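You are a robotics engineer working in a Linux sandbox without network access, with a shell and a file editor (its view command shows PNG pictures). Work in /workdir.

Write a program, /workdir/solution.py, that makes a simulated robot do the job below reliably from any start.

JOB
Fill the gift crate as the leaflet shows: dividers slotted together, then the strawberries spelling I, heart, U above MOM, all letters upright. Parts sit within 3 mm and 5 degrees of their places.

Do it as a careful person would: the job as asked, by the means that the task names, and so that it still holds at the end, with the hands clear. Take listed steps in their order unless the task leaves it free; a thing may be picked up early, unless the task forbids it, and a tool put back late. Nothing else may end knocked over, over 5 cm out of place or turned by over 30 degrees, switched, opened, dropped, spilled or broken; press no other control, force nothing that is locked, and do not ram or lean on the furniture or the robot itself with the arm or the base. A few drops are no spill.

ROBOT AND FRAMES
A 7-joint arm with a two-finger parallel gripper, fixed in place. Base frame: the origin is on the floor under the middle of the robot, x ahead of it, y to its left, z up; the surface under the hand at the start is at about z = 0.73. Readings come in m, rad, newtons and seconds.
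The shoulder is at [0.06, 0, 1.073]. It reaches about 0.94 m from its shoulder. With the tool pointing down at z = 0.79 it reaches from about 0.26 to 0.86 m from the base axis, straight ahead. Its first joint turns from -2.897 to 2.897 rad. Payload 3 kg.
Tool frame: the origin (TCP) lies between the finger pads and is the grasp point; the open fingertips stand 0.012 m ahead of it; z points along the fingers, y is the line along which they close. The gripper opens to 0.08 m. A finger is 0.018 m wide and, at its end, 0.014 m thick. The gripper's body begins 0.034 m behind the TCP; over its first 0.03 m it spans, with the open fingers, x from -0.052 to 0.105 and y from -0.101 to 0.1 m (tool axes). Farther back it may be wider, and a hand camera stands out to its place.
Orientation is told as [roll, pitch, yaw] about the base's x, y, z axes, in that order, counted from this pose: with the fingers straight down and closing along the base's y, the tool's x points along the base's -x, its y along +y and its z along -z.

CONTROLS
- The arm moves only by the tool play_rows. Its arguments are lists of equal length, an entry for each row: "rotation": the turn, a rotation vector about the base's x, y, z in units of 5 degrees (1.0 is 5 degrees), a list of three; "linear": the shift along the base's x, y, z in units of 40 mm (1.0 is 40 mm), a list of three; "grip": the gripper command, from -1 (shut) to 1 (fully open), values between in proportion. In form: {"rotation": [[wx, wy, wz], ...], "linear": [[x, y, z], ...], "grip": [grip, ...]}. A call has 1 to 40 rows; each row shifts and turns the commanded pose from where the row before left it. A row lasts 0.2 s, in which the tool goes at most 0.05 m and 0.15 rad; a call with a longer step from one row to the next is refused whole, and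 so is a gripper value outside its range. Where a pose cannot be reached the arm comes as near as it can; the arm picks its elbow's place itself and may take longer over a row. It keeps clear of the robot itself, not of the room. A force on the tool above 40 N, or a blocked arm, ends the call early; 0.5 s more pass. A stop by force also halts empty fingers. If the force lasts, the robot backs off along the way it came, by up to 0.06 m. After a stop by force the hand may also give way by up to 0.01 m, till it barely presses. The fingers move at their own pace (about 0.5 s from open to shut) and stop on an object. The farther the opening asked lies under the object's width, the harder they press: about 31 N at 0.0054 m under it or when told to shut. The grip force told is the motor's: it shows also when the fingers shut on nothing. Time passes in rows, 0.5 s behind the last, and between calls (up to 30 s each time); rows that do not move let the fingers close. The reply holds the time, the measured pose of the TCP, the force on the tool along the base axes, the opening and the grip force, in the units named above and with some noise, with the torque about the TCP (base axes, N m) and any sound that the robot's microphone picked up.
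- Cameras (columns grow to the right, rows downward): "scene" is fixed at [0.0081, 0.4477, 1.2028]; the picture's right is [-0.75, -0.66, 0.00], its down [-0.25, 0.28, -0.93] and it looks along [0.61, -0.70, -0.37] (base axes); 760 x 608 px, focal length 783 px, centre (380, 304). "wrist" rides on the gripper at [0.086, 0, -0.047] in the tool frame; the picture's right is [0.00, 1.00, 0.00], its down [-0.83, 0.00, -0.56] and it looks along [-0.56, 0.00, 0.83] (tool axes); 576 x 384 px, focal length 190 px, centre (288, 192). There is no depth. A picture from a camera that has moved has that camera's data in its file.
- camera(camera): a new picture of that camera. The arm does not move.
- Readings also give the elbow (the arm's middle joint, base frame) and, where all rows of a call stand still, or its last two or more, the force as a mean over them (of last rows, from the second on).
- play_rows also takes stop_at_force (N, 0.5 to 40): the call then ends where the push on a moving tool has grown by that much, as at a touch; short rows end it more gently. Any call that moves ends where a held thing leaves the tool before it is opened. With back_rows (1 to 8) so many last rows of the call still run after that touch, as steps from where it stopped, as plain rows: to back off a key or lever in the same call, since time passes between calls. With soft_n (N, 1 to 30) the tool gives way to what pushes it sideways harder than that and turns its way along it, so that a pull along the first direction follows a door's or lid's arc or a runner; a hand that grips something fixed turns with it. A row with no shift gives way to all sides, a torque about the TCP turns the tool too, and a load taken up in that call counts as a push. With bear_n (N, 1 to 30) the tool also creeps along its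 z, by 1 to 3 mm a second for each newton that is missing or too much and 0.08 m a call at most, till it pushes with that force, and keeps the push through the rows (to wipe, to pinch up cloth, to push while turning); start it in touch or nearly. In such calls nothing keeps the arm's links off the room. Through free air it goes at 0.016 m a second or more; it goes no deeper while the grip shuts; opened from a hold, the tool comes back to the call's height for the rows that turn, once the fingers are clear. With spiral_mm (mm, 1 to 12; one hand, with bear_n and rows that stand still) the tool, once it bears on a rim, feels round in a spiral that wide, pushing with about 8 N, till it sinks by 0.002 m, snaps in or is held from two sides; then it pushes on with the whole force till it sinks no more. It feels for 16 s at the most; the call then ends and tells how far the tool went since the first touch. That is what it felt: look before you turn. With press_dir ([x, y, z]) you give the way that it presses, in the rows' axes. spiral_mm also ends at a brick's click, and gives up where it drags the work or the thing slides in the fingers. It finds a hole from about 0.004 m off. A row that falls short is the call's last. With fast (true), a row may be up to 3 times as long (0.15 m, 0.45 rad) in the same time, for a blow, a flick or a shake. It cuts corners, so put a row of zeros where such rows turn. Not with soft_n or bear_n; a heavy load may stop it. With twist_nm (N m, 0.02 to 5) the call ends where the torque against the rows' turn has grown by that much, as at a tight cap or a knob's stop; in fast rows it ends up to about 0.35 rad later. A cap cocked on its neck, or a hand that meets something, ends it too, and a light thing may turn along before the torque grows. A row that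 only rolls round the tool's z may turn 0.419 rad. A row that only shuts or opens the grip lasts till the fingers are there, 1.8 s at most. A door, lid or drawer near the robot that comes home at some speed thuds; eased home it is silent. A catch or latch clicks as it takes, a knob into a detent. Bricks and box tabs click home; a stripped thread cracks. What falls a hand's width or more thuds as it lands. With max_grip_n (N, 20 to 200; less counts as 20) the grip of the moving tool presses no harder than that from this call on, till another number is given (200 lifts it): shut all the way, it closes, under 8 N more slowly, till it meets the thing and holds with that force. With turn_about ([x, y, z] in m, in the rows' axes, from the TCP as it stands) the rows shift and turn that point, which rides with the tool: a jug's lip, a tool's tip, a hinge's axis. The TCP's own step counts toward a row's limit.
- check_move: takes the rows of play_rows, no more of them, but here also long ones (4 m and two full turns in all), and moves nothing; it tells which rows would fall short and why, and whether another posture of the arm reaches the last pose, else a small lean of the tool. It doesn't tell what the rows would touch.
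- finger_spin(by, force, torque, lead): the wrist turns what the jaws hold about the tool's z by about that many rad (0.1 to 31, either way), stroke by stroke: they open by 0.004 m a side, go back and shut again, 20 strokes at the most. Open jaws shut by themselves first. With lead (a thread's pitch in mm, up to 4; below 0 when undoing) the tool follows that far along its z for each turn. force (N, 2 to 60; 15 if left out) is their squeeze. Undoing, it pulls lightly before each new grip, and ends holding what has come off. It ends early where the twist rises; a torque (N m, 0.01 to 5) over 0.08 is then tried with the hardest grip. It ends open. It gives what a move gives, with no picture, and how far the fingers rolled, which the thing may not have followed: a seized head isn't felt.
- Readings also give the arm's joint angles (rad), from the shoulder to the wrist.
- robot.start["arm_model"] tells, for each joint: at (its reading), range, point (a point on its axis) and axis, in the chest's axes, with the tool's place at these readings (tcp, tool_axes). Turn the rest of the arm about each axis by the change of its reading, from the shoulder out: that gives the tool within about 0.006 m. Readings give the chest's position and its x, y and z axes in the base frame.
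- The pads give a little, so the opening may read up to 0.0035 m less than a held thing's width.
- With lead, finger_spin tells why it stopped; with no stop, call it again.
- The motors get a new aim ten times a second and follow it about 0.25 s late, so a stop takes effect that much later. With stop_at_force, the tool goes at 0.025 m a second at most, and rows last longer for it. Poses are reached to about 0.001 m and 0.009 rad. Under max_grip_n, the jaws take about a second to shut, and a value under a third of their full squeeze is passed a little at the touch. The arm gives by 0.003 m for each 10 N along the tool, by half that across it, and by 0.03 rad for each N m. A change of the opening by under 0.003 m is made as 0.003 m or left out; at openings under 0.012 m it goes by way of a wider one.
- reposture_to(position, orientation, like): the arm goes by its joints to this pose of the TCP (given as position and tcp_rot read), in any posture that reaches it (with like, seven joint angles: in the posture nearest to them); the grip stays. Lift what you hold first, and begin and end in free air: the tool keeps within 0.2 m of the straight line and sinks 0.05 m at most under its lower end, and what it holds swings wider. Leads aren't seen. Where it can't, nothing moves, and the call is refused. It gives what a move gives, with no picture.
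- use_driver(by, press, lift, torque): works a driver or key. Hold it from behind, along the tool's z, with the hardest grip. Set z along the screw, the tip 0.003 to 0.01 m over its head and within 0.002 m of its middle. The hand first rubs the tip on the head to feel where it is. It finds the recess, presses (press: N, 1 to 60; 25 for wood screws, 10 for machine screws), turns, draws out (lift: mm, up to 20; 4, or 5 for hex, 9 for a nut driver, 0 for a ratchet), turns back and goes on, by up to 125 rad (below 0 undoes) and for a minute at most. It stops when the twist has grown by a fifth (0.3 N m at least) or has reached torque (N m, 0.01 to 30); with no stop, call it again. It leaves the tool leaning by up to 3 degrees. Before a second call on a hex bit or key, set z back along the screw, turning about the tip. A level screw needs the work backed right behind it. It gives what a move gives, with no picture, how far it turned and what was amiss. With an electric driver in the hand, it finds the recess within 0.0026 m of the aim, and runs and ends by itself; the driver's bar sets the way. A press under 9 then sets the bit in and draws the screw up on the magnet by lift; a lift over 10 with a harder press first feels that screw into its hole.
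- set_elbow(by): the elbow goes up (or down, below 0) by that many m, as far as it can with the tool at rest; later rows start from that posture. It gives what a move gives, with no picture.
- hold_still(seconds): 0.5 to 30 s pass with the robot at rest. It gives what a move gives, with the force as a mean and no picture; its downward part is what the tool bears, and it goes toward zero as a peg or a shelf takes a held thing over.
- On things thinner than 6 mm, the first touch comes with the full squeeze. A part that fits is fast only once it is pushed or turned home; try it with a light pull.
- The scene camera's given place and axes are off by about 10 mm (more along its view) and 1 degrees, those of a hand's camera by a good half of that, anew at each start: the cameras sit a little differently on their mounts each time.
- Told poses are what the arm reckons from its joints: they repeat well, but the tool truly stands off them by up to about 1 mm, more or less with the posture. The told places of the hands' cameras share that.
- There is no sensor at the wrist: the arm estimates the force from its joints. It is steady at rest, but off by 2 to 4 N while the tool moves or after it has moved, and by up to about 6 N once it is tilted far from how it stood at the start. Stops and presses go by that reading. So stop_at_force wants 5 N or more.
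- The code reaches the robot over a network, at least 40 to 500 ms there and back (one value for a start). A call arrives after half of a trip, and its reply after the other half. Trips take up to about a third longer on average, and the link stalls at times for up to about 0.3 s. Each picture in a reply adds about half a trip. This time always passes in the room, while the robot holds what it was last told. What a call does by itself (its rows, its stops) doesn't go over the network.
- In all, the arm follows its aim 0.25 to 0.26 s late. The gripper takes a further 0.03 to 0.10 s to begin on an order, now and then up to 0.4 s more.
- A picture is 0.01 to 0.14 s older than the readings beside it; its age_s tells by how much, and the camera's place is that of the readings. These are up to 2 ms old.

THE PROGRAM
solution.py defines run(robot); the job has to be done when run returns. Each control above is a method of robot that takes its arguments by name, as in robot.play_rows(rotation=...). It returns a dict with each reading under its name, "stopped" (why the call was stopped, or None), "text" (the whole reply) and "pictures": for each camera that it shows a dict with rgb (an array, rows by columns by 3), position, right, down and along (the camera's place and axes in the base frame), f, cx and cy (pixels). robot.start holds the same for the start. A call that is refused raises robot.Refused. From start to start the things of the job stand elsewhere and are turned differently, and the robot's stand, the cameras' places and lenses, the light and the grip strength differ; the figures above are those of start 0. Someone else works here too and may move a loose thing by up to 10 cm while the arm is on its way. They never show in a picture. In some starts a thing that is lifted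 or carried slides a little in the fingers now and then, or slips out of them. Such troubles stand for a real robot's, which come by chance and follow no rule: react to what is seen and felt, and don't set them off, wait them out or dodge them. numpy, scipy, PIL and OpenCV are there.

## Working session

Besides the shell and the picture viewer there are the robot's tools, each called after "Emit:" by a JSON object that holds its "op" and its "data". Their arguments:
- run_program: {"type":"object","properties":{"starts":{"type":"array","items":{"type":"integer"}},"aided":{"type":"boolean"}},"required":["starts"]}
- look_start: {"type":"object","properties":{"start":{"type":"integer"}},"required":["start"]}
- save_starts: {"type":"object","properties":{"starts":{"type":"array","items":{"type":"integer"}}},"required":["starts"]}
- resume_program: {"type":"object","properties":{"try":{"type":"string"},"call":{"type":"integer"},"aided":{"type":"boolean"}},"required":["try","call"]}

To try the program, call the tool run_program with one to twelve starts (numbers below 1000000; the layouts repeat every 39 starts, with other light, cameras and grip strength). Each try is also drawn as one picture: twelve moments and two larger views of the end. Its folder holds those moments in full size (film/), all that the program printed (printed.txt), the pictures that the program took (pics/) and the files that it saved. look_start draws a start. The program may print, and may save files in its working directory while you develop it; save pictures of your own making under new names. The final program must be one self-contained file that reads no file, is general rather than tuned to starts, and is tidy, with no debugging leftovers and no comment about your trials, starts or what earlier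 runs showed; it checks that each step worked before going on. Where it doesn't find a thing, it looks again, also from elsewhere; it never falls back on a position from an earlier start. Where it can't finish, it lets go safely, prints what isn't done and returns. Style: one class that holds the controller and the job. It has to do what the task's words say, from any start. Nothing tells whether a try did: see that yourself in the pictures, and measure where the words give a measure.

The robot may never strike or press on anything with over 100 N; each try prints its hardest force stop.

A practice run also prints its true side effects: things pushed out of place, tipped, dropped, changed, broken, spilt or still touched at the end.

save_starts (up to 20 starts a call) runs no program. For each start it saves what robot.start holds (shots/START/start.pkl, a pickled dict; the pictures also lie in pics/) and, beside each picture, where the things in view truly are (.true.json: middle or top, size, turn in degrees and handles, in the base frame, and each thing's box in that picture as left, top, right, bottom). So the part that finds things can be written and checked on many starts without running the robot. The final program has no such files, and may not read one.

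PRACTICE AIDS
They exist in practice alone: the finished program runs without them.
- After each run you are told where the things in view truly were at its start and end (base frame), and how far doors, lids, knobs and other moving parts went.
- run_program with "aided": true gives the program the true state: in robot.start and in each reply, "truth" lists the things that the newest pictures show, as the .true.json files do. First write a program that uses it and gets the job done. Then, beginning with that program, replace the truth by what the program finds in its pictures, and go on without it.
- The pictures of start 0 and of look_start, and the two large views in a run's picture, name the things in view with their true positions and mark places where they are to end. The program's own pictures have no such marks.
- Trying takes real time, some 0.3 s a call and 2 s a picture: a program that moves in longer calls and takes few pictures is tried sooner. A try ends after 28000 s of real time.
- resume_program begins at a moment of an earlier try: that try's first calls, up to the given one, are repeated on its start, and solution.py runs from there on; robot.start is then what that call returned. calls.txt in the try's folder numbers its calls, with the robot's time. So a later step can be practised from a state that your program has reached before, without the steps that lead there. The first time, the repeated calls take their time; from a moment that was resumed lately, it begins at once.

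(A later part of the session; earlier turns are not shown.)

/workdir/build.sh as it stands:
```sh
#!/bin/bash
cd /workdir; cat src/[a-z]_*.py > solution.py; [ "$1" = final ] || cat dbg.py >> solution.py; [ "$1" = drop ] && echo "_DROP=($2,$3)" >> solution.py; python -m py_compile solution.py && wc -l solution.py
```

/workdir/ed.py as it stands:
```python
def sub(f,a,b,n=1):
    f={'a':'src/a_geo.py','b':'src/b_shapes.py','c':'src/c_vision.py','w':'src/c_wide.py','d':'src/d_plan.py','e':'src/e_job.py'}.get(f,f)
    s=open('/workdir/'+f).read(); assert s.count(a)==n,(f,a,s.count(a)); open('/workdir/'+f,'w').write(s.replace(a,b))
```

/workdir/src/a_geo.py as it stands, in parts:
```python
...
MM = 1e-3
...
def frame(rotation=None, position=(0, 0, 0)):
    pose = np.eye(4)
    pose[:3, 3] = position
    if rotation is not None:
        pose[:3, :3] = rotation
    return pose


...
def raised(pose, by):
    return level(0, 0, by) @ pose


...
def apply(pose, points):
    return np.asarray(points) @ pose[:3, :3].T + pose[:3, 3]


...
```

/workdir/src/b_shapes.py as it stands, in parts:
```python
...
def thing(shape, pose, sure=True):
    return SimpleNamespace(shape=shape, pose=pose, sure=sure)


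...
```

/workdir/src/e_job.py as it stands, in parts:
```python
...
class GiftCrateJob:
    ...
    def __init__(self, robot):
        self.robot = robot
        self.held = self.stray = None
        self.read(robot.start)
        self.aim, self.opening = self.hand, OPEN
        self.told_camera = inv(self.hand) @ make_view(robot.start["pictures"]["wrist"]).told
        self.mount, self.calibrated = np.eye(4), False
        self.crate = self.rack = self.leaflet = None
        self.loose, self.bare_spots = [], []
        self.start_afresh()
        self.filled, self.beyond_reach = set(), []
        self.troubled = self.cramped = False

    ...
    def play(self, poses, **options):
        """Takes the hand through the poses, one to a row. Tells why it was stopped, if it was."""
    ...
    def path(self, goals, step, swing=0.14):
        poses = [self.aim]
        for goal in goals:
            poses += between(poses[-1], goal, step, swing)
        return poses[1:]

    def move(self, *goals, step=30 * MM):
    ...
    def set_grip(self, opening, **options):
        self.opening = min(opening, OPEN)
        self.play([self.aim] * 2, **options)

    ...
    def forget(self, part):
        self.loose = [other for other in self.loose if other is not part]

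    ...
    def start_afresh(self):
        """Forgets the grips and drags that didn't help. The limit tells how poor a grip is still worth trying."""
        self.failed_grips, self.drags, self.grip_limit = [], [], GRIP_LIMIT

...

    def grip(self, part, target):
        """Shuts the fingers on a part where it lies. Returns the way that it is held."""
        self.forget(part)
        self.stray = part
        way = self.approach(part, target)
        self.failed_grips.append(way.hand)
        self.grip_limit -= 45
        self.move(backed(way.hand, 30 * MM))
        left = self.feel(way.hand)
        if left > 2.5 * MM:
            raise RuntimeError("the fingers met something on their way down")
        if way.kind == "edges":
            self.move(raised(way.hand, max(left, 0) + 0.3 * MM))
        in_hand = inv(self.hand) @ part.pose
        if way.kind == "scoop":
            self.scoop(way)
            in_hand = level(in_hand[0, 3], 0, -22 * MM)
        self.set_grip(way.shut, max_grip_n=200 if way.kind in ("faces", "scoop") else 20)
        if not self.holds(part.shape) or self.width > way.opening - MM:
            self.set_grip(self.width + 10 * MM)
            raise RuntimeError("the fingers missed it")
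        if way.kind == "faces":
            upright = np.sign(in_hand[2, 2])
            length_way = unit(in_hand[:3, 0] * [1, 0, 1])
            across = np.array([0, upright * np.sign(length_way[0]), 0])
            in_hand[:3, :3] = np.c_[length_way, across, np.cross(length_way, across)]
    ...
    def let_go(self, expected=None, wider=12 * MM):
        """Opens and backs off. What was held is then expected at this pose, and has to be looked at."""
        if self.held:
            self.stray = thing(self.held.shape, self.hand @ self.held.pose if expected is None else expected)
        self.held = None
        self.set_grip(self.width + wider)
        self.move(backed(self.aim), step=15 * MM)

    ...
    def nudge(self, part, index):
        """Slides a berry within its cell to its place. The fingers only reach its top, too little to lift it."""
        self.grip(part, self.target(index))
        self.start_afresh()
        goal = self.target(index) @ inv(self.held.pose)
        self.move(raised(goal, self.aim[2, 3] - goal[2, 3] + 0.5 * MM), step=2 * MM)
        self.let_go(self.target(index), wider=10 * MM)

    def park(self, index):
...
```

```bash
cd /workdir && cat > /tmp/p.py <<'E'
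from ed import sub
sub('e','''    def grip(self, part, target):
        """Shuts the fingers on a part where it lies. Returns the way that it is held."""
        self.forget(part)
''','''    def enclose(self, part, target):
        """Brings the open fingers down on both sides of a part. Returns the planned grip."""
        self.forget(part)
''')
sub('e','''            self.move(raised(way.hand, max(left, 0) + 0.3 * MM))
        in_hand =''','''            self.move(raised(way.hand, max(left, 0) + 0.3 * MM))
        return way

    def grip(self, part, way):
        """Shuts the fingers on the enclosed part and notes how it sits in them."""
        in_hand =''')
sub('e','''        self.stray = None
        return way

    def take(self, part, target):
        way = self.grip(part, target)
''','''        self.stray = None

    def take(self, part, target):
        way = self.enclose(part, target)
        self.grip(part, way)
''')
sub('e','''        """Slides a berry within its cell to its place. The fingers only reach its top, too little to lift it."""
        self.grip(part, self.target(index))
        self.start_afresh()
        goal = self.target(index) @ inv(self.held.pose)
        self.move(raised(goal, self.aim[2, 3] - goal[2, 3] + 0.5 * MM), step=2 * MM)
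        self.let_go(self.target(index), wider=10 * MM)
''','''        """Slides a berry within its cell to its place. The fingers only reach its top; shut all the way, they
        would climb it and pin it to the floor. A second move makes up for what the arm gives."""
        target = self.target(index)
        self.enclose(part, target)
        self.start_afresh()
        in_hand = inv(self.hand) @ part.pose
        in_hand[1, 3] -= apply(in_hand, part.shape.middle)[1]
        goal = target @ inv(in_hand)
        goal = raised(goal, (self.hand - goal)[2, 3] + 0.5 * MM)
        self.set_grip(27 * MM, max_grip_n=20)
        self.play(self.path([goal] * 2, 2 * MM))
        self.play(self.path([frame(None, (goal - self.hand)[:3, 3] * [1, 1, 0]) @ self.aim] * 2, 2 * MM))
        self.stray = thing(part.shape, target)
        self.let_go(wider=10 * MM)
''')
E
PYTHONPATH=. python /tmp/p.py && ./build.sh; ./tr.sh 031_start130 0 400 | grep -n -B8 -A25 "met something" | cut -c1-170
```

```text
2050 solution.py
75-128/41 grip(U<732 385 732 y152 t0> q0.93, <635 433 736 y-40 t0>)
76-128/41 plan_grip across c2 o50 <729 378 759 y62 t0>
77-130/42 see_part U<732 385 734 y151 t1> q0.86 TRUTH d[1.6, 0.7, 1.4] tilt0 dyaw-1
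78-130/42 plan_grip across c2 o50 <728 378 761 y61 t0>
79-133/42 = 0.0005
80-135/42 set_berry(5)
81-137/43 see_held U<634 433 779 y-40 t0> q0.85 inhand [0.3, -10.5, -28.3, -1.4, 0.1, 0.0] TRUTH d[-1.6, -2.2, -0.6] tilt1 dyaw-2
82-139/43 = 0.0026
83:139/43 !! set_berry: ('it met something over its cell')
84-140/43 park(5)
85-142/43 = -0.0006
86-150/46 is_seated False off 198.2mm 1.6deg rel [11.3, -197.8, -6.5, 1.4]
87-150/46 plan_grip across c0 o50 <520 282 757 y51 t0>
88-150/46 grip(U<515 275 730 y-38 t0> q0.88, <635 433 736 y-40 t0>)
89-150/46 plan_grip across c0 o50 <520 282 757 y51 t0>
90-152/47 see_part U<515 275 730 y-38 t0> q0.88 TRUTH d[0.6, -0.3, 1.2] tilt0 dyaw0
91-152/47 plan_grip across c0 o50 <520 282 757 y51 t0>
92-155/47 = 0.0003
93-157/47 set_berry(5)
94-159/48 see_held U<635 435 781 y-40 t0> q0.71 inhand [-1.2, -7.8, -26.7, -0.1, 0.7, -0.4] TRUTH d[0.2, -0.3, 1.3] tilt1 dyaw-1
95-161/48 = -0.0002
96-169/51 = U<636 434 736 y-40 t0> q0.79 TRUTH d[1.1, 0.0, 1.1] tilt0 dyaw-1
97-169/51 is_seated True off 1.1mm 0.1deg rel [0.9, 0.7, 0.0, -0.1]
98-169/51 fill(6)
99-169/51 plan_grip across c0 o50 <733 269 761 y50 t0>
100-169/51 grip(M<728 263 734 y-39 t0> q0.89, <506 455 735 y-40 t0>)
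101-169/51 plan_grip across c0 o50 <733 269 761 y50 t0>
102-171/52 see_part M<728 263 735 y-40 t1> q0.89 TRUTH d[-0.3, -0.2, 1.6] tilt0 dyaw-1
103-171/52 plan_grip across c0 o50 <733 269 762 y49 t0>
104-174/52 = 0.0004
105-176/52 set_berry(6)
106-178/53 see_held M<505 455 779 y-39 t0> q0.76 inhand [-0.7, -7.6, -28.3, 0.8, -0.7, 0.5] TRUTH d[0.3, -0.0, 1.1] tilt2 dyaw-1
107-180/53 = 0.0000
108-188/56 = M<505 454 736 y-40 t0> q0.76 TRUTH d[0.4, 0.4, 0.2] tilt0 dyaw-0
```

```bash
cd /workdir && cat runs/031_start136/printed.txt | head -30; ./tr.sh 031_start136 0 400 | grep -n -A70 "fill(4)" | cut -c1-170
```

```text
berry I: it is no longer where it was
berry heart: it slipped out of the fingers
berry heart: it slipped out of the fingers
berry heart: the fingers met something on their way down
berry heart: it slipped out of the fingers
berry heart: a move was stopped: out of reach
The crate is filled.
ERR 0,-0,0/0 0,-0,0/0 -1,-0,0/0 0,-1,0/0 1,-0,0/-1 1,-1,0/0 -0,1,0/0 -0,1,0/0 -0,-0,0/0
calls 346 pics 107 cpu 82
68:117/40 fill(4)
69-117/40 plan_grip across c0 o50 <605 -330 760 y-19 t0>
70-117/40 grip(heart<597 -327 733 y-109 t0> q0.93, <653 -159 736 y-111 t0>)
71-117/40 plan_grip across c0 o50 <605 -330 760 y-19 t0>
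72-119/41 see_part heart<596 -328 734 y-110 t0> q0.86 TRUTH d[-1.1, -0.6, 0.5] tilt0 dyaw0
73-119/41 plan_grip across c0 o50 <604 -330 761 y-20 t0>
74-122/41 = 0.0008
75-124/41 set_berry(4)
76-125/41 #125 t266 play_rows rows 12 -> [631.2, -249.2, 808.4] y-20 w0 gf19 F[2.0, 1.0, -0.0] stopped in row 6: the held thing left the tool; the commande
77-126/41 !! aim_at: ('it slipped out of the fingers')
78-126/41 !! set_berry: ('it slipped out of the fingers')
79-126/41 search_for(heart, [0.624, -0.246, 0.798])
80-132/44 see_berries (U<698 -312 731> q0.98, M<516 -330 731> q0.94, O<694 -490 731> q0.91, M<694 -400 733> q0.84)
81-132/44 = heart<605 -339 759 y-107 t123> q0.75 TRUTH d[-1.2, 0.5, 0.6] tilt122 dyaw-1
82-138/47 plan_grip pinch c40 o61 <599 -351 763 y60 t30>
83-138/47 grip(heart<605 -339 760 y-103 t127> q0.72, <653 -158 736 y-111 t0>)
84-138/47 plan_grip pinch c40 o61 <599 -351 763 y60 t30>
85-140/48 see_part heart<605 -339 760 y-103 t127> q0.72 TRUTH d[-0.4, 0.3, -0.1] tilt122 dyaw0
86-140/48 plan_grip pinch c40 o61 <599 -351 763 y60 t30>
87-143/48 = -0.0006
88-145/48 park(4)
89-146/48 #146 t322 play_rows rows 34 -> [598.8, -351.9, 834.9] y59 w38 gf0 F[-1.0, 1.0, 0.0] stopped in row 4: the held thing left the tool; the commande
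90-147/48 !! park: ('it slipped out of the fingers')
91-147/48 search_for(heart, [0.598, -0.351, 0.822])
92-153/51 see_berries (U<699 -311 732> q0.97, M<517 -330 732> q0.96, O<694 -489 731> q0.94, M<695 -400 731> q0.89)
93-159/54 plan_grip pinch c37 o66 <604 -354 757 y22 t24>
94-159/54 grip(heart<615 -340 759 y-130 t123> q0.72, <653 -158 736 y-111 t0>)
95-159/54 plan_grip pinch c37 o66 <604 -354 757 y22 t24>
96-161/55 see_part heart<615 -340 759 y-130 t123> q0.72 TRUTH d[-0.5, 0.0, -0.7] tilt118 dyaw6
97-161/55 plan_grip pinch c37 o66 <604 -354 757 y22 t24>
98-164/55 = 0.0029
99-164/55 !! grip: ('the fingers met something on their way down')
100-164/55 !! take: ('the fingers met something on their way down')
101-171/58 is_seated False off 197.3mm 123.9deg rel [183.0, 31.0, 23.5, -17.1]
102-171/58 plan_grip pinch c38 o62 <605 -352 754 y50 t20>
103-171/58 grip(heart<615 -340 759 y-128 t123> q0.69, <653 -158 736 y-111 t0>)
104-171/58 plan_grip pinch c38 o62 <605 -352 754 y50 t20>
105-173/59 see_part heart<615 -340 759 y-128 t123> q0.69 TRUTH d[-0.4, 0.1, -0.7] tilt118 dyaw5
106-173/59 plan_grip pinch c38 o62 <605 -352 754 y50 t20>
107-176/59 = 0.0003
108-178/59 park(4)
109-179/59 #179 t404 play_rows rows 34 -> [571.8, -378.5, 845.8] y3 w36 gf0 F[-1.0, -0.0, -2.0] stopped in row 12: the held thing left the tool; the command
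110-180/59 !! park: ('it slipped out of the fingers')
111-180/59 search_for(heart, [0.572, -0.375, 0.843])
112-186/62 see_berries (U<698 -310 732> q0.98, M<517 -330 731> q0.96, M<696 -400 732> q0.92, O<695 -488 731> q0.89)
113-192/65 plan_grip pinch c44 o62 <576 -369 756 y-62 t24>
114-192/65 grip(heart<580 -376 760 y134 t127> q0.69, <653 -158 736 y-111 t0>)
115-192/65 plan_grip pinch c44 o62 <576 -369 756 y-62 t24>
116-194/66 see_part heart<580 -376 760 y134 t127> q0.69 TRUTH d[0.2, -0.7, 0.2] tilt122 dyaw5
117-194/66 plan_grip pinch c44 o62 <576 -369 756 y-62 t24>
118-197/66 = 0.0022
119-199/66 park(4)
120-201/66 = -0.0001
121-203/66 #203 t462 play_rows rows 5 -> [478.5, -462.2, 772.3] y-97 w64 gf0 F[-1.0, 0.0, 2.0] REACH
122-203/66 !! let_go: ('a move was stopped: out of reach')
123-204/66 #204 t464 play_rows rows 4 -> [477.8, -463.0, 773.2] y-97 w64 gf0 F[-2.0, -0.0, 0.0] REACH
124-204/66 unfold()
125-212/69 is_seated False off 345.8mm 162.3deg rel [342.1, -52.4, -6.2, -162.3]
126-212/69 plan_grip across c2 o50 <471 -457 757 y-3 t0>
127-212/69 grip(heart<479 -457 730 y86 t1> q0.84, <653 -158 736 y-111 t0>)
128-212/69 plan_grip across c2 o50 <471 -457 757 y-3 t0>
129-214/70 see_part heart<479 -457 730 y86 t1> q0.84 TRUTH d[-0.0, -0.6, 0.1] tilt0 dyaw-1
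130-214/70 plan_grip across c2 o50 <471 -457 757 y-3 t0>
131-217/70 = 0.0006
132-219/70 set_berry(4)
133-221/71 see_held heart<655 -158 780 y-108 t0> q0.75 inhand [-0.7, -7.5, -27.0, 0.9, 0.5, 2.7] TRUTH d[1.0, -1.0, 0.4] tilt1 dyaw2
134-223/71 = -0.0012
135-231/74 = heart<651 -158 736 y-114 t0> q0.84 TRUTH d[-0.3, -0.4, 0.1] tilt0 dyaw-0
136-231/74 is_seated False off 1.8mm 2.8deg rel [-0.3, -1.8, 0.0, -2.8]
137-231/74 nudge(heart<651 -158 736 y-114 t0> q0.84, 4)
138-231/74 grip(heart<651 -158 736 y-114 t0> q0.84, <653 -158 736 y-111 t0>)
```

Emit:
{"op": "run_program", "data": {"starts": [134,114,119,139,140,141,142,143,144,145,146,147], "aided": true}}

```text
start 134: the program ran to its end; ended at 599 s after 265 calls; force stops 0; side effects: none; picture: runs/034_start134/film.png
truly, at the start (base frame, m): gift crate middle [0.62, -0.203, 0.745], turned -89.0 degrees; long divider middle [0.664, 0.042, 0.75], turned -81.0 degrees; short divider middle [0.585, 0.03, 0.75], turned -81.0 degrees; short divider middle [0.625, 0.036, 0.75], turned -81.0 degrees; white letter strawberry middle [0.517, -0.452, 0.749], turned 143.0 degrees; red heart strawberry middle [0.513, -0.341, 0.749], turned -103.0 degrees; pink letter strawberry middle [0.681, -0.362, 0.752], turned -80.0 degrees; brown letter strawberry middle [0.684, -0.432, 0.753], turned -100.0 degrees; beige letter strawberry middle [0.7, -0.517, 0.753], turned -47.0 degrees; brown letter strawberry middle [0.592, -0.376, 0.753], turned 98.0 degrees; divider rack middle [0.625, 0.036, 0.738], turned -81.0 degrees
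truly, at the end (base frame, m): gift crate middle [0.623, -0.201, 0.745], turned -89.0 degrees; long divider middle [0.623, -0.201, 0.748], turned -88.0 degrees; short divider middle [0.622, -0.173, 0.748], turned -179.0 degrees; short divider middle [0.624, -0.228, 0.748], turned -179.0 degrees; white letter strawberry middle [0.657, -0.144, 0.755], turned -88.0 degrees; red heart strawberry middle [0.659, -0.2, 0.755], turned -87.0 degrees; pink letter strawberry middle [0.659, -0.256, 0.754], turned -87.0 degrees; brown letter strawberry middle [0.592, -0.257, 0.755], turned -88.0 degrees; beige letter strawberry middle [0.59, -0.202, 0.755], turned -88.0 degrees; brown letter strawberry middle [0.589, -0.146, 0.755], turned -88.0 degrees; crate leaflet middle [0.888, -0.229, 0.863], turned -101.0 degrees; baking tray middle [0.642, -0.433, 0.735], turned -88.0 degrees; divider rack middle [0.626, 0.036, 0.738], turned -81.0 degrees
berry M: it is no longer where it was
The crate is filled.
ERR 0,0,0/1 -1,0,0/0 1,1,0/0 -0,-0,0/1 -0,1,0/2 -0,0,0/2 0,-0,0/1 0,-0,0/1 -1,1,0/1
calls 265 pics 79 cpu 36

start 114: the program ran to its end; ended at 515 s after 255 calls; force stops 0; side effects: none; picture: runs/034_start114/film.png
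truly, at the start (base frame, m): gift crate middle [0.607, -0.136, 0.745], turned -70.0 degrees; long divider middle [0.665, 0.096, 0.75], turned -95.0 degrees; short divider middle [0.586, 0.103, 0.75], turned -95.0 degrees; short divider middle [0.625, 0.1, 0.75], turned -95.0 degrees; white letter strawberry middle [0.618, -0.453, 0.753], turned -27.0 degrees; red heart strawberry middle [0.617, -0.347, 0.753], turned -108.0 degrees; pink letter strawberry middle [0.697, -0.344, 0.752], turned -80.0 degrees; brown letter strawberry middle [0.699, -0.414, 0.753], turned -100.0 degrees; beige letter strawberry middle [0.712, -0.485, 0.753], turned -171.0 degrees; brown letter strawberry middle [0.512, -0.327, 0.749], turned 129.0 degrees; divider rack middle [0.625, 0.1, 0.738], turned -95.0 degrees
truly, at the end (base frame, m): gift crate middle [0.606, -0.133, 0.745], turned -70.0 degrees; long divider middle [0.607, -0.133, 0.748], turned -70.0 degrees; short divider middle [0.616, -0.159, 0.748], turned -160.0 degrees; short divider middle [0.597, -0.107, 0.748], turned -160.0 degrees; white letter strawberry middle [0.619, -0.069, 0.755], turned -69.0 degrees; red heart strawberry middle [0.639, -0.121, 0.755], turned -69.0 degrees; pink letter strawberry middle [0.658, -0.174, 0.754], turned -69.0 degrees; brown letter strawberry middle [0.596, -0.198, 0.755], turned -69.0 degrees; beige letter strawberry middle [0.576, -0.144, 0.755], turned -70.0 degrees; brown letter strawberry middle [0.557, -0.093, 0.755], turned -71.0 degrees; divider rack middle [0.625, 0.1, 0.738], turned -94.0 degrees; crate leaflet middle [0.901, -0.085, 0.863], turned -81.0 degrees; baking tray middle [0.658, -0.415, 0.735], turned -88.0 degrees
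The crate is filled.
ERR 0,1,0/0 0,-0,0/0 1,0,0/0 0,-1,0/1 0,0,0/1 0,-0,0/1 2,1,0/-1 0,1,0/0 2,1,0/1
calls 255 pics 75 cpu 33

start 119: the program ran to its end; ended at 598 s after 330 calls; force stops 0; side effects: none; picture: runs/034_start119/film.png
truly, at the start (base frame, m): gift crate middle [0.571, 0.357, 0.745], turned 45.0 degrees; long divider middle [0.436, 0.57, 0.75], turned -45.0 degrees; short divider middle [0.379, 0.513, 0.75], turned -45.0 degrees; short divider middle [0.407, 0.542, 0.75], turned -45.0 degrees; white letter strawberry middle [0.8, 0.131, 0.753], turned -32.0 degrees; red heart strawberry middle [0.604, 0.191, 0.749], turned 33.0 degrees; pink letter strawberry middle [0.759, 0.287, 0.752], turned -38.0 degrees; brown letter strawberry middle [0.808, 0.236, 0.753], turned -58.0 degrees; beige letter strawberry middle [0.856, 0.187, 0.753], turned -24.0 degrees; brown letter strawberry middle [0.698, 0.24, 0.753], turned 126.0 degrees; divider rack middle [0.407, 0.542, 0.738], turned -45.0 degrees
truly, at the end (base frame, m): gift crate middle [0.572, 0.35, 0.745], turned 44.0 degrees; long divider middle [0.572, 0.35, 0.748], turned -136.0 degrees; short divider middle [0.592, 0.369, 0.748], turned -46.0 degrees; short divider middle [0.551, 0.331, 0.748], turned -46.0 degrees; white letter strawberry middle [0.507, 0.335, 0.755], turned 45.0 degrees; red heart strawberry middle [0.547, 0.374, 0.755], turned 45.0 degrees; pink letter strawberry middle [0.586, 0.413, 0.754], turned 45.0 degrees; brown letter strawberry middle [0.634, 0.365, 0.755], turned 44.0 degrees; beige letter strawberry middle [0.593, 0.327, 0.755], turned 46.0 degrees; brown letter strawberry middle [0.554, 0.286, 0.755], turned 44.0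 degrees; divider rack middle [0.407, 0.541, 0.738], turned -45.0 degrees; baking tray middle [0.778, 0.207, 0.735], turned -46.0 degrees; crate leaflet middle [0.736, 0.624, 0.863], turned -40.0 degrees
berry U: it slipped out of the fingers
berry U: it is no longer where it was
The crate is filled.
ERR 0,0,0/0 1,0,0/0 -0,0,0/0 -1,-1,0/1 -1,-0,0/1 -2,1,0/1 -1,-1,0/0 -1,2,0/2 -1,1,0/0
calls 330 pics 97 cpu 48

start 139: the program ran to its end; ended at 483 s after 245 calls; force stops 0; side effects: none; picture: runs/034_start139/film.png
truly, at the start (base frame, m): gift crate middle [0.446, 0.487, 0.745], turned -125.0 degrees; long divider middle [0.342, 0.672, 0.75], turned -51.0 degrees; short divider middle [0.28, 0.622, 0.75], turned -51.0 degrees; short divider middle [0.311, 0.647, 0.75], turned -51.0 degrees; white letter strawberry middle [0.7, 0.226, 0.753], turned -37.0 degrees; red heart strawberry middle [0.658, 0.296, 0.753], turned 43.0 degrees; pink letter strawberry middle [0.674, 0.385, 0.752], turned -43.0 degrees; brown letter strawberry middle [0.718, 0.331, 0.753], turned -63.0 degrees; beige letter strawberry middle [0.762, 0.277, 0.753], turned -29.0 degrees; brown letter strawberry middle [0.588, 0.205, 0.749], turned -79.0 degrees; divider rack middle [0.311, 0.647, 0.738], turned -51.0 degrees
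truly, at the end (base frame, m): gift crate middle [0.441, 0.487, 0.745], turned -125.0 degrees; long divider middle [0.441, 0.487, 0.748], turned -125.0 degrees; short divider middle [0.458, 0.51, 0.748], turned -35.0 degrees; short divider middle [0.426, 0.464, 0.748], turned -35.0 degrees; white letter strawberry middle [0.379, 0.461, 0.755], turned 55.0 degrees; red heart strawberry middle [0.411, 0.507, 0.755], turned 56.0 degrees; pink letter strawberry middle [0.444, 0.552, 0.754], turned 56.0 degrees; brown letter strawberry middle [0.436, 0.422, 0.755], turned 56.0 degrees; beige letter strawberry middle [0.468, 0.468, 0.755], turned 55.0 degrees; brown letter strawberry middle [0.499, 0.515, 0.755], turned 56.0 degrees; divider rack middle [0.31, 0.647, 0.738], turned -50.0 degrees; crate leaflet middle [0.664, 0.65, 0.863], turned -49.0 degrees; baking tray middle [0.686, 0.305, 0.735], turned -51.0 degrees
berry I: it slipped out of the fingers
The crate is filled.
ERR 0,-0,0/0 -1,-1,0/0 -1,-1,0/0 -1,1,0/0 -1,1,0/1 -1,-0,0/1 -0,-0,0/1 -0,-0,0/0 0,2,0/1
calls 245 pics 74 cpu 51

start 140: the program ran to its end; ended at 359 s after 208 calls; force stops 0; side effects: none; picture: runs/034_start140/film.png
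truly, at the start (base frame, m): gift crate middle [0.57, -0.15, 0.745], turned -12.0 degrees; long divider middle [0.661, 0.095, 0.75], turned -90.0 degrees; short divider middle [0.581, 0.095, 0.75], turned -90.0 degrees; short divider middle [0.621, 0.095, 0.75], turned -90.0 degrees; white letter strawberry middle [0.512, -0.408, 0.749], turned -154.0 degrees; red heart strawberry middle [0.608, -0.334, 0.753], turned -107.0 degrees; pink letter strawberry middle [0.687, -0.329, 0.752], turned -79.0 degrees; brown letter strawberry middle [0.691, -0.4, 0.753], turned -99.0 degrees; beige letter strawberry middle [0.72, -0.474, 0.753], turned -66.0 degrees; brown letter strawberry middle [0.623, -0.442, 0.753], turned -167.0 degrees; divider rack middle [0.621, 0.095, 0.738], turned -90.0 degrees
truly, at the end (base frame, m): gift crate middle [0.571, -0.144, 0.745], turned -12.0 degrees; long divider middle [0.571, -0.145, 0.748], turned 168.0 degrees; short divider middle [0.544, -0.139, 0.748], turned -102.0 degrees; short divider middle [0.599, -0.151, 0.748], turned -102.0 degrees; white letter strawberry middle [0.524, -0.098, 0.755], turned -12.0 degrees; red heart strawberry middle [0.578, -0.109, 0.755], turned -12.0 degrees; pink letter strawberry middle [0.633, -0.122, 0.754], turned -12.0 degrees; brown letter strawberry middle [0.51, -0.164, 0.755], turned -12.0 degrees; beige letter strawberry middle [0.564, -0.177, 0.755], turned -13.0 degrees; brown letter strawberry middle [0.618, -0.187, 0.755], turned -11.0 degrees; divider rack middle [0.621, 0.095, 0.738], turned -90.0 degrees; crate leaflet middle [0.889, -0.147, 0.863], turned -87.0 degrees; baking tray middle [0.65, -0.402, 0.735], turned -87.0 degrees
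The crate is filled.
ERR 0,-1,0/0 -1,-1,0/0 -1,-1,0/0 0,0,0/0 -0,1,0/0 0,-1,0/0 0,1,0/0 0,-1,0/-1 -1,1,0/1
calls 208 pics 63 cpu 30

start 141: the program ran to its end; ended at 613 s after 295 calls; force stops 0; side effects: none; picture: runs/034_start141/film.png
truly, at the start (base frame, m): gift crate middle [0.487, 0.385, 0.745], turned 20.0 degrees; long divider middle [0.4, 0.605, 0.75], turned -45.0 degrees; short divider middle [0.344, 0.549, 0.75], turned -45.0 degrees; short divider middle [0.372, 0.577, 0.75], turned -45.0 degrees; white letter strawberry middle [0.738, 0.185, 0.753], turned -93.0 degrees; red heart strawberry middle [0.571, 0.237, 0.749], turned -136.0 degrees; pink letter strawberry middle [0.709, 0.351, 0.752], turned -39.0 degrees; brown letter strawberry middle [0.757, 0.299, 0.753], turned -59.0 degrees; beige letter strawberry middle [0.804, 0.248, 0.753], turned -25.0 degrees; brown letter strawberry middle [0.698, 0.245, 0.753], turned -42.0 degrees; baking tray middle [0.726, 0.271, 0.735], turned -47.0 degrees
truly, at the end (base frame, m): gift crate middle [0.489, 0.386, 0.745], turned 20.0 degrees; long divider middle [0.489, 0.386, 0.748], turned -160.0 degrees; short divider middle [0.462, 0.376, 0.748], turned -70.0 degrees; short divider middle [0.515, 0.395, 0.748], turned -70.0 degrees; white letter strawberry middle [0.425, 0.399, 0.755], turned 20.0 degrees; red heart strawberry middle [0.477, 0.419, 0.755], turned 20.0 degrees; pink letter strawberry middle [0.53, 0.439, 0.754], turned 21.0 degrees; brown letter strawberry middle [0.554, 0.375, 0.755], turned 20.0 degrees; beige letter strawberry middle [0.5, 0.356, 0.755], turned 20.0 degrees; brown letter strawberry middle [0.449, 0.336, 0.755], turned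 21.0 degrees; divider rack middle [0.372, 0.577, 0.738], turned -45.0 degrees; baking tray middle [0.726, 0.271, 0.735], turned -47.0 degrees; crate leaflet middle [0.735, 0.626, 0.863], turned -40.0 degrees
berry I: it slipped out of the fingers
berry M: it is no longer where it was
The crate is filled.
ERR 0,0,0/0 -0,1,0/0 -0,0,0/0 0,-1,0/0 0,0,0/0 1,1,0/1 1,-0,0/1 0,1,0/0 1,0,0/0
calls 295 pics 87 cpu 41

start 142: the program ran to its end; ended at 626 s after 321 calls; force stops 0; side effects: none; picture: runs/034_start142/film.png
truly, at the start (base frame, m): gift crate middle [0.616, -0.059, 0.745], turned 113.0 degrees; long divider middle [0.67, 0.179, 0.75], turned -100.0 degrees; short divider middle [0.592, 0.193, 0.75], turned -100.0 degrees; short divider middle [0.631, 0.186, 0.75], turned -100.0 degrees; white letter strawberry middle [0.598, -0.414, 0.753], turned -76.0 degrees; red heart strawberry middle [0.513, -0.267, 0.749], turned 60.0 degrees; pink letter strawberry middle [0.678, -0.275, 0.752], turned -82.0 degrees; brown letter strawberry middle [0.678, -0.345, 0.753], turned -102.0 degrees; beige letter strawberry middle [0.678, -0.414, 0.753], turned -68.0 degrees; brown letter strawberry middle [0.594, -0.291, 0.753], turned 164.0 degrees; baking tray middle [0.636, -0.345, 0.735], turned -90.0 degrees
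truly, at the end (base frame, m): gift crate middle [0.612, -0.062, 0.745], turned 114.0 degrees; long divider middle [0.613, -0.062, 0.748], turned -66.0 degrees; short divider middle [0.624, -0.087, 0.748], turned -156.0 degrees; short divider middle [0.602, -0.036, 0.748], turned -156.0 degrees; white letter strawberry middle [0.623, 0.004, 0.755], turned -66.0 degrees; red heart strawberry middle [0.645, -0.049, 0.755], turned -66.0 degrees; pink letter strawberry middle [0.667, -0.1, 0.754], turned -66.0 degrees; brown letter strawberry middle [0.604, -0.126, 0.755], turned -66.0 degrees; beige letter strawberry middle [0.582, -0.075, 0.755], turned -66.0 degrees; brown letter strawberry middle [0.56, -0.024, 0.755], turned -66.0 degrees; divider rack middle [0.63, 0.186, 0.738], turned -100.0 degrees; baking tray middle [0.635, -0.346, 0.735], turned -90.0 degrees; crate leaflet middle [0.954, -0.119, 0.863], turned -90.0 degrees
berry M: it slipped out of the fingers
The crate is filled.
ERR 0,1,0/0 1,-0,0/0 1,0,0/0 0,2,0/0 2,0,0/0 1,-0,0/0 0,1,0/0 -0,0,0/0 -1,-0,0/0
calls 321 pics 98 cpu 55

start 143: the program ran to its end; ended at 469 s after 275 calls; force stops 0; side effects: none; picture: runs/034_start143/film.png
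truly, at the start (base frame, m): gift crate middle [0.449, 0.406, 0.745], turned 26.0 degrees; long divider middle [0.365, 0.641, 0.75], turned -45.0 degrees; short divider middle [0.308, 0.584, 0.75], turned -45.0 degrees; short divider middle [0.337, 0.612, 0.75], turned -45.0 degrees; white letter strawberry middle [0.716, 0.2, 0.753], turned -31.0 degrees; red heart strawberry middle [0.617, 0.298, 0.753], turned -65.0 degrees; pink letter strawberry middle [0.673, 0.355, 0.752], turned -37.0 degrees; brown letter strawberry middle [0.723, 0.306, 0.753], turned -57.0 degrees; beige letter strawberry middle [0.786, 0.247, 0.753], turned 116.0 degrees; brown letter strawberry middle [0.579, 0.222, 0.749], turned 139.0 degrees; baking tray middle [0.694, 0.276, 0.735], turned -45.0 degrees
truly, at the end (base frame, m): gift crate middle [0.45, 0.409, 0.745], turned 26.0 degrees; long divider middle [0.45, 0.408, 0.748], turned -154.0 degrees; short divider middle [0.425, 0.396, 0.748], turned -64.0 degrees; short divider middle [0.475, 0.421, 0.748], turned -63.0 degrees; white letter strawberry middle [0.384, 0.416, 0.755], turned 27.0 degrees; red heart strawberry middle [0.435, 0.44, 0.755], turned 27.0 degrees; pink letter strawberry middle [0.484, 0.465, 0.754], turned 27.0 degrees; brown letter strawberry middle [0.515, 0.404, 0.755], turned 27.0 degrees; beige letter strawberry middle [0.464, 0.38, 0.755], turned 27.0 degrees; brown letter strawberry middle [0.415, 0.355, 0.755], turned 27.0 degrees; divider rack middle [0.337, 0.612, 0.738], turned -45.0 degrees; crate leaflet middle [0.708, 0.582, 0.863], turned -41.0 degrees; baking tray middle [0.694, 0.276, 0.735], turned -45.0 degrees
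berry M: it can't go into its place in this grip
The crate is filled.
ERR -0,-1,0/0 -1,0,0/0 -0,0,0/1 -0,0,0/1 0,-1,0/1 -1,0,0/1 1,-0,0/1 -0,1,0/1 0,0,0/1
calls 275 pics 80 cpu 34

start 144: the program ran to its end; ended at 1683 s after 777 calls; force stops 0; side effects: none; picture: runs/034_start144/film.png
truly, at the start (base frame, m): gift crate middle [0.634, -0.021, 0.745], turned 62.0 degrees; long divider middle [0.664, 0.206, 0.75], turned -91.0 degrees; short divider middle [0.584, 0.208, 0.75], turned -91.0 degrees; short divider middle [0.624, 0.207, 0.75], turned -91.0 degrees; white letter strawberry middle [0.512, -0.242, 0.749], turned -147.0 degrees; red heart strawberry middle [0.608, -0.234, 0.753], turned -108.0 degrees; pink letter strawberry middle [0.688, -0.231, 0.752], turned -80.0 degrees; brown letter strawberry middle [0.691, -0.301, 0.753], turned -100.0 degrees; beige letter strawberry middle [0.712, -0.373, 0.753], turned -62.0 degrees; brown letter strawberry middle [0.611, -0.304, 0.753], turned -83.0 degrees; baking tray middle [0.649, -0.302, 0.735], turned -88.0 degrees
truly, at the end (base frame, m): gift crate middle [0.666, -0.002, 0.745], turned 60.0 degrees; long divider middle [0.666, -0.002, 0.748], turned -120.0 degrees; short divider middle [0.652, -0.026, 0.748], turned 150.0 degrees; short divider middle [0.68, 0.022, 0.748], turned 150.0 degrees; white letter strawberry middle [0.726, 0.025, 0.755], turned -126.0 degrees; red heart strawberry middle [0.697, -0.019, 0.755], turned -119.0 degrees; pink letter strawberry middle [0.67, -0.068, 0.754], turned -119.0 degrees; brown letter strawberry middle [0.665, 0.063, 0.755], turned -119.0 degrees; beige letter strawberry middle [0.638, 0.014, 0.755], turned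 -120.0 degrees; brown letter strawberry middle [0.61, -0.033, 0.755], turned -120.0 degrees; divider rack middle [0.625, 0.211, 0.738], turned -90.0 degrees; crate leaflet middle [0.954, -0.007, 0.863], turned -90.0 degrees; baking tray middle [0.649, -0.302, 0.735], turned -88.0 degrees
berry I: the fingers missed it
berry I: the fingers missed it
berry I: the fingers missed it
berry I: the fingers missed it
berry I: the fingers missed it
berry I: the fingers missed it
berry I: the fingers missed it
berry I: the fingers missed it
berry I: the fingers missed it
berry I: the fingers missed it
berry I: the fingers missed it
berry U: a move was stopped: out of reach
berry M: it is no longer where it was
Not in place: berry I.
ERR 0,-0,0/0 0,-0,0/0 -0,0,0/0 3,3,0/-6 -1,0,0/1 -1,1,0/1 0,-0,0/1 0,1,0/0 -1,0,0/0
calls 777 pics 265 cpu 299

start 145: the program ran to its end; ended at 497 s after 243 calls; force stops 0; side effects: none; picture: runs/034_start145/film.png
truly, at the start (base frame, m): gift crate middle [0.553, -0.078, 0.745], turned 74.0 degrees; long divider middle [0.668, 0.214, 0.75], turned -87.0 degrees; short divider middle [0.588, 0.209, 0.75], turned -87.0 degrees; short divider middle [0.628, 0.212, 0.75], turned -87.0 degrees; white letter strawberry middle [0.513, -0.293, 0.749], turned 173.0 degrees; red heart strawberry middle [0.614, -0.279, 0.753], turned -109.0 degrees; pink letter strawberry middle [0.694, -0.277, 0.752], turned -81.0 degrees; brown letter strawberry middle [0.694, -0.348, 0.753], turned -101.0 degrees; beige letter strawberry middle [0.695, -0.417, 0.753], turned -67.0 degrees; brown letter strawberry middle [0.623, -0.404, 0.753], turned 171.0 degrees; baking tray middle [0.653, -0.348, 0.735], turned -89.0 degrees
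truly, at the end (base frame, m): gift crate middle [0.562, -0.077, 0.745], turned 74.0 degrees; long divider middle [0.562, -0.077, 0.748], turned -106.0 degrees; short divider middle [0.57, -0.05, 0.748], turned 164.0 degrees; short divider middle [0.555, -0.104, 0.748], turned 164.0 degrees; white letter strawberry middle [0.611, -0.033, 0.755], turned -104.0 degrees; red heart strawberry middle [0.596, -0.087, 0.755], turned -104.0 degrees; pink letter strawberry middle [0.581, -0.141, 0.754], turned -105.0 degrees; brown letter strawberry middle [0.546, -0.015, 0.755], turned -105.0 degrees; beige letter strawberry middle [0.531, -0.068, 0.755], turned -105.0 degrees; brown letter strawberry middle [0.516, -0.122, 0.755], turned -105.0 degrees; baking tray middle [0.653, -0.348, 0.735], turned -89.0 degrees; crate leaflet middle [0.891, -0.018, 0.863], turned -91.0 degrees; divider rack middle [0.629, 0.212, 0.738], turned -87.0 degrees
The crate is filled.
ERR -0,0,0/0 0,0,0/0 1,0,0/0 0,-0,0/2 0,0,0/2 0,1,0/1 1,1,0/1 -0,1,0/1 -0,1,0/1
calls 243 pics 73 cpu 34

start 146: the program ran to its end; ended at 643 s after 312 calls; force stops 0; side effects: none; picture: runs/034_start146/film.png
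truly, at the start (base frame, m): gift crate middle [0.532, 0.474, 0.745], turned 141.0 degrees; long divider middle [0.398, 0.691, 0.75], turned -22.0 degrees; short divider middle [0.369, 0.617, 0.75], turned -22.0 degrees; short divider middle [0.384, 0.654, 0.75], turned -22.0 degrees; white letter strawberry middle [0.77, 0.228, 0.753], turned -136.0 degrees; red heart strawberry middle [0.688, 0.298, 0.753], turned -65.0 degrees; pink letter strawberry middle [0.731, 0.371, 0.752], turned 35.0 degrees; brown letter strawberry middle [0.794, 0.306, 0.753], turned -57.0 degrees; beige letter strawberry middle [0.843, 0.257, 0.753], turned -23.0 degrees; brown letter strawberry middle [0.684, 0.193, 0.75], turned 133.0 degrees
truly, at the end (base frame, m): gift crate middle [0.53, 0.475, 0.745], turned 142.0 degrees; long divider middle [0.53, 0.475, 0.748], turned -38.0 degrees; short divider middle [0.508, 0.492, 0.748], turned -128.0 degrees; short divider middle [0.552, 0.458, 0.748], turned -128.0 degrees; white letter strawberry middle [0.508, 0.537, 0.755], turned -38.0 degrees; red heart strawberry middle [0.551, 0.502, 0.755], turned -38.0 degrees; pink letter strawberry middle [0.595, 0.467, 0.754], turned -37.0 degrees; brown letter strawberry middle [0.465, 0.483, 0.755], turned -37.0 degrees; beige letter strawberry middle [0.51, 0.448, 0.755], turned -36.0 degrees; brown letter strawberry middle [0.554, 0.414, 0.755], turned -38.0 degrees; crate leaflet middle [0.718, 0.641, 0.863], turned -42.0 degrees; divider rack middle [0.384, 0.654, 0.738], turned -22.0 degrees; baking tray middle [0.764, 0.277, 0.735], turned -45.0 degrees
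berry I: it slipped out of the fingers
The crate is filled.
ERR 0,0,0/0 -0,-0,0/0 0,0,0/0 0,0,0/0 -0,-1,0/0 0,-1,0/1 -0,-1,0/1 1,-1,0/2 0,-0,0/0
calls 312 pics 94 cpu 52

start 147: the program ran to its end; ended at 703 s after 367 calls; force stops 0; side effects: none; picture: runs/034_start147/film.png
truly, at the start (base frame, m): gift crate middle [0.703, -0.12, 0.745], turned -99.0 degrees; long divider middle [0.768, 0.095, 0.75], turned -89.0 degrees; short divider middle [0.688, 0.094, 0.75], turned -89.0 degrees; short divider middle [0.728, 0.095, 0.75], turned -89.0 degrees; white letter strawberry middle [0.618, -0.404, 0.749], turned 166.0 degrees; red heart strawberry middle [0.705, -0.312, 0.753], turned -109.0 degrees; pink letter strawberry middle [0.785, -0.31, 0.752], turned -81.0 degrees; brown letter strawberry middle [0.786, -0.38, 0.753], turned -101.0 degrees; beige letter strawberry middle [0.787, -0.449, 0.753], turned -67.0 degrees; brown letter strawberry middle [0.706, -0.381, 0.753], turned -84.0 degrees
truly, at the end (base frame, m): gift crate middle [0.704, -0.118, 0.745], turned -99.0 degrees; long divider middle [0.704, -0.118, 0.748], turned -99.0 degrees; short divider middle [0.708, -0.09, 0.748], turned 171.0 degrees; short divider middle [0.7, -0.146, 0.748], turned 171.0 degrees; white letter strawberry middle [0.747, -0.067, 0.755], turned -98.0 degrees; red heart strawberry middle [0.738, -0.123, 0.755], turned -99.0 degrees; pink letter strawberry middle [0.73, -0.178, 0.754], turned -98.0 degrees; brown letter strawberry middle [0.662, -0.168, 0.755], turned -98.0 degrees; beige letter strawberry middle [0.672, -0.113, 0.755], turned -99.0 degrees; brown letter strawberry middle [0.679, -0.057, 0.755], turned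 -98.0 degrees; divider rack middle [0.727, 0.095, 0.738], turned -89.0 degrees; baking tray middle [0.744, -0.38, 0.735], turned -89.0 degrees; crate leaflet middle [1.03, -0.111, 0.863], turned -91.0 degrees
berry I: it slipped out of the fingers
berry I: it slipped out of the fingers
berry I: a move was stopped: out of reach
The crate is filled.
ERR 0,0,0/0 -0,0,0/0 0,-0,0/0 -1,-1,0/1 -0,-1,0/0 -1,0,0/1 -0,-1,0/1 0,1,0/0 -0,-1,0/1
calls 367 pics 113 cpu 95
```

```bash
cd /workdir && ./tr.sh 034_start144 52 110 | cut -c1-170
```

```text
442
90/31 see_berries (U<686 -231 734> q0.97, O<712 -376 732> q0.96, M<689 -302 734> q0.93, heart<605 -234 733> q0.90, M<608 -305 734> q0.86, I<512 -242 731> q0
90/31 plan_grip across c1 o50 <516 -249 758 y-57 t0>
90/31 enclose(I<512 -242 731 y-147 t1> q0.81, <694 13 735 y-117 t0>)
90/31 plan_grip across c1 o50 <516 -249 758 y-57 t0>
92/32 see_part I<510 -241 731 y-147 t1> q0.82 TRUTH d[-1.0, -0.1, 1.8] tilt0 dyaw-0
92/32 plan_grip across c1 o50 <514 -248 758 y-57 t0>
95/32 = 0.0003
95/32 grip(I<510 -241 731 y-147 t1> q0.81, across c1 o50 <514 -248 758 y-57 t0>)
97/32 set_berry(3)
99/33 see_held I<695 13 778 y-116 t0> q0.75 inhand [-0.3, -7.2, -28.5, 1.1, -0.2, 0.2] TRUTH d[-0.5, -0.5, 0.5] tilt1 dyaw-1
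101/33 = 0.0002
109/36 = I<694 11 736 y-117 t0> q0.51 TRUTH d[-0.5, -1.5, 0.2] tilt0 dyaw-0
109/36 search_for(I, [0.695, 0.012, 0.753])
115/39 see_berries (I<694 11 738> q0.83, U<689 -235 732> q0.78, O<712 -376 732> q0.96, M<689 -302 734> q0.93, heart<605 -234 733> q0.90, M<608 -305 734> q0.8
115/39 plan_grip across c23 o43 <701 7 775 y-27 t0>
115/39 enclose(I<694 11 738 y-117 t1> q0.83, <694 11 736 y-117 t0>)
115/39 plan_grip across c23 o43 <701 7 775 y-27 t0>
117/40 see_part I<694 11 737 y-117 t1> q0.78 TRUTH d[-1.1, -1.3, 1.9] tilt0 dyaw-0
117/40 plan_grip across c25 o43 <701 8 774 y-27 t0>
120/40 = -0.0004
120/40 grip(I<694 11 737 y-117 t1> q0.83, across c25 o43 <701 8 774 y-27 t0>)
122/40 set_berry(3)
123/41 see_held I<695 11 749 y-117 t1> q0.70 inhand [-0.0, -7.3, -37.6, 1.9, -0.3, -0.5] TRUTH d[-0.3, -0.7, 1.0] tilt0 dyaw-1
125/41 = 0.0006
133/44 = I<694 11 735 y-117 t0> q0.49 TRUTH d[-0.4, -0.8, -0.1] tilt0 dyaw-0
133/44 search_for(I, [0.695, 0.012, 0.753])
139/47 see_berries (I<694 11 738> q0.83, U<689 -235 732> q0.80, O<712 -376 732> q0.96, M<689 -302 734> q0.93, heart<605 -234 733> q0.90, M<608 -305 734> q0.8
139/47 plan_grip across c23 o43 <701 7 775 y-27 t0>
139/47 enclose(I<694 11 738 y-117 t0> q0.83, <694 11 735 y-117 t0>)
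139/47 plan_grip across c23 o43 <701 7 775 y-27 t0>
141/48 see_part I<694 11 738 y-117 t1> q0.79 TRUTH d[-1.3, -0.4, 2.0] tilt0 dyaw-0
141/48 plan_grip across c24 o43 <701 8 775 y-27 t0>
144/48 = 0.0005
144/48 grip(I<694 11 738 y-117 t1> q0.83, across c24 o43 <701 8 775 y-27 t0>)
146/48 !! grip: ('the fingers missed it')
146/48 !! take: ('the fingers missed it')
153/51 = I<696 11 736 y-117 t0> q0.49 TRUTH d[-0.4, -1.4, 0.1] tilt0 dyaw-0
153/51 search_for(I, [0.694, 0.012, 0.755])
159/54 see_berries (I<696 10 738> q0.85, U<690 -236 731> q0.76, O<712 -376 732> q0.96, M<689 -302 734> q0.93, heart<605 -234 733> q0.90, M<608 -305 734> q0.8
159/54 plan_grip across c25 o43 <703 7 775 y152 t0>
159/54 enclose(I<696 10 738 y-117 t0> q0.85, <694 11 736 y-117 t0>)
159/54 plan_grip across c25 o43 <703 7 775 y152 t0>
161/55 see_part I<696 11 736 y-117 t0> q0.81 TRUTH d[-0.2, -1.6, 0.9] tilt0 dyaw-0
161/55 plan_grip across c30 o43 <703 7 773 y152 t0>
164/55 = 0.0002
164/55 grip(I<696 11 736 y-117 t0> q0.85, across c30 o43 <703 7 773 y152 t0>)
166/55 set_berry(3)
167/56 see_held I<696 10 748 y-116 t0> q0.77 inhand [0.2, -9.1, -38.3, -0.6, -0.1, 1.0] TRUTH d[-0.7, -0.8, 0.1] tilt0 dyaw1
169/56 = 0.0004
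177/59 = I<695 11 736 y-119 t0> q0.50 TRUTH d[-0.6, -1.0, -0.0] tilt0 dyaw-0
177/59 search_for(I, [0.694, 0.011, 0.753])
183/62 see_berries (I<695 11 738> q0.84, U<689 -240 730> q0.80, O<712 -376 732> q0.96, M<689 -302 734> q0.93, heart<605 -234 733> q0.90, M<608 -305 734> q0.8
183/62 plan_grip across c22 o43 <702 7 775 y-29 t0>
183/62 enclose(I<695 11 738 y-119 t1> q0.84, <694 11 736 y-117 t0>)
183/62 plan_grip across c22 o43 <702 7 775 y-29 t0>
185/63 see_part I<695 11 738 y-119 t1> q0.78 TRUTH d[-1.2, -0.8, 2.2] tilt0 dyaw-0
185/63 plan_grip across c23 o43 <702 7 775 y-29 t0>
188/63 = -0.0002
188/63 grip(I<695 11 738 y-119 t1> q0.84, across c23 o43 <702 7 775 y-29 t0>)
190/63 set_berry(3)
191/64 see_held I<696 10 748 y-119 t2> q0.74 inhand [-0.1, -7.3, -37.7, 2.0, -0.1, -0.4] TRUTH d[-0.4, -1.3, 0.9] tilt0 dyaw-0
193/64 = 0.0012
201/67 = I<694 11 736 y-116 t0> q0.50 TRUTH d[-0.4, -1.3, 0.1] tilt0 dyaw0
201/67 search_for(I, [0.695, 0.011, 0.753])
207/70 see_berries (I<694 10 738> q0.83, U<689 -235 732> q0.77, O<712 -376 732> q0.96, M<689 -302 734> q0.93, heart<605 -234 733> q0.90, M<608 -305 734> q0.8
207/70 plan_grip across c22 o43 <701 7 775 y-27 t0>
207/70 enclose(I<694 10 738 y-117 t0> q0.83, <694 11 736 y-117 t0>)
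207/70 plan_grip across c22 o43 <701 7 775 y-27 t0>
209/71 see_part I<694 11 738 y-117 t1> q0.78 TRUTH d[-0.9, -0.7, 2.0] tilt0 dyaw-0
209/71 plan_grip across c24 o43 <701 7 775 y-27 t0>
212/71 = 0.0001
212/71 grip(I<694 11 738 y-117 t1> q0.83, across c24 o43 <701 7 775 y-27 t0>)
214/71 !! grip: ('the fingers missed it')
214/71 !! take: ('the fingers missed it')
221/74 = I<695 11 736 y-116 t0> q0.50 TRUTH d[-0.6, -1.4, 0.2] tilt0 dyaw-0
221/74 search_for(I, [0.694, 0.012, 0.755])
227/77 see_berries (I<695 10 738> q0.83, U<689 -236 731> q0.77, O<712 -376 732> q0.96, M<689 -302 734> q0.93, heart<605 -234 733> q0.90, M<608 -305 734> q0.8
227/77 plan_grip across c25 o43 <702 6 775 y153 t0>
227/77 enclose(I<695 10 738 y-116 t1> q0.83, <694 11 736 y-117 t0>)
227/77 plan_grip across c25 o43 <702 6 775 y153 t0>
229/78 see_part I<695 11 737 y-116 t0> q0.82 TRUTH d[-0.4, -1.5, 1.0] tilt0 dyaw-1
229/78 plan_grip across c30 o43 <702 7 774 y153 t0>
232/78 = -0.0002
232/78 grip(I<695 11 737 y-116 t0> q0.83, across c30 o43 <702 7 774 y153 t0>)
234/78 set_berry(3)
235/79 see_held I<694 11 748 y-115 t0> q0.79 inhand [0.4, -9.6, -38.2, -0.8, -0.4, 1.1] TRUTH d[-1.1, -0.5, 0.1] tilt0 dyaw0
237/79 = -0.0001
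245/82 = I<695 10 735 y-118 t0> q0.52 TRUTH d[-1.0, -0.7, -0.1] tilt0 dyaw0
245/82 search_for(I, [0.694, 0.012, 0.753])
251/85 see_berries (I<694 10 738> q0.83, U<689 -238 731> q0.76, O<712 -376 732> q0.96, M<689 -302 734> q0.93, heart<605 -234 733> q0.90, M<608 -305 734> q0.8
251/85 plan_grip across c23 o43 <701 6 775 y-27 t0>
251/85 enclose(I<694 10 738 y-117 t0> q0.83, <694 11 735 y-117 t0>)
251/85 plan_grip across c23 o43 <701 6 775 y-27 t0>
253/86 see_part I<694 10 738 y-117 t1> q0.78 TRUTH d[-1.6, -0.3, 2.3] tilt0 dyaw0
253/86 plan_grip across c23 o43 <702 7 775 y-27 t0>
256/86 = -0.0002
256/86 grip(I<694 10 738 y-117 t1> q0.83, across c23 o43 <702 7 775 y-27 t0>)
258/86 !! grip: ('the fingers missed it')
258/86 !! take: ('the fingers missed it')
265/89 = I<696 10 736 y-117 t0> q0.49 TRUTH d[-0.9, -1.2, 0.1] tilt0 dyaw-0
265/89 search_for(I, [0.695, 0.011, 0.755])
271/92 see_berries (I<695 9 738> q0.82, U<689 -235 731> q0.78, O<712 -376 732> q0.96, M<689 -302 734> q0.93, heart<605 -234 733> q0.90, M<608 -305 734> q0.86
271/92 plan_grip across c25 o43 <702 6 775 y152 t0>
271/92 enclose(I<695 9 738 y-117 t1> q0.82, <694 11 736 y-117 t0>)
271/92 plan_grip across c25 o43 <702 6 775 y152 t0>
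273/93 see_part I<696 10 737 y-117 t1> q0.85 TRUTH d[-0.5, -1.4, 1.0] tilt0 dyaw-1
273/93 plan_grip across c29 o43 <703 6 774 y152 t0>
276/93 = 0.0002
276/93 grip(I<696 10 737 y-117 t1> q0.82, across c29 o43 <703 6 774 y152 t0>)
278/93 set_berry(3)
```

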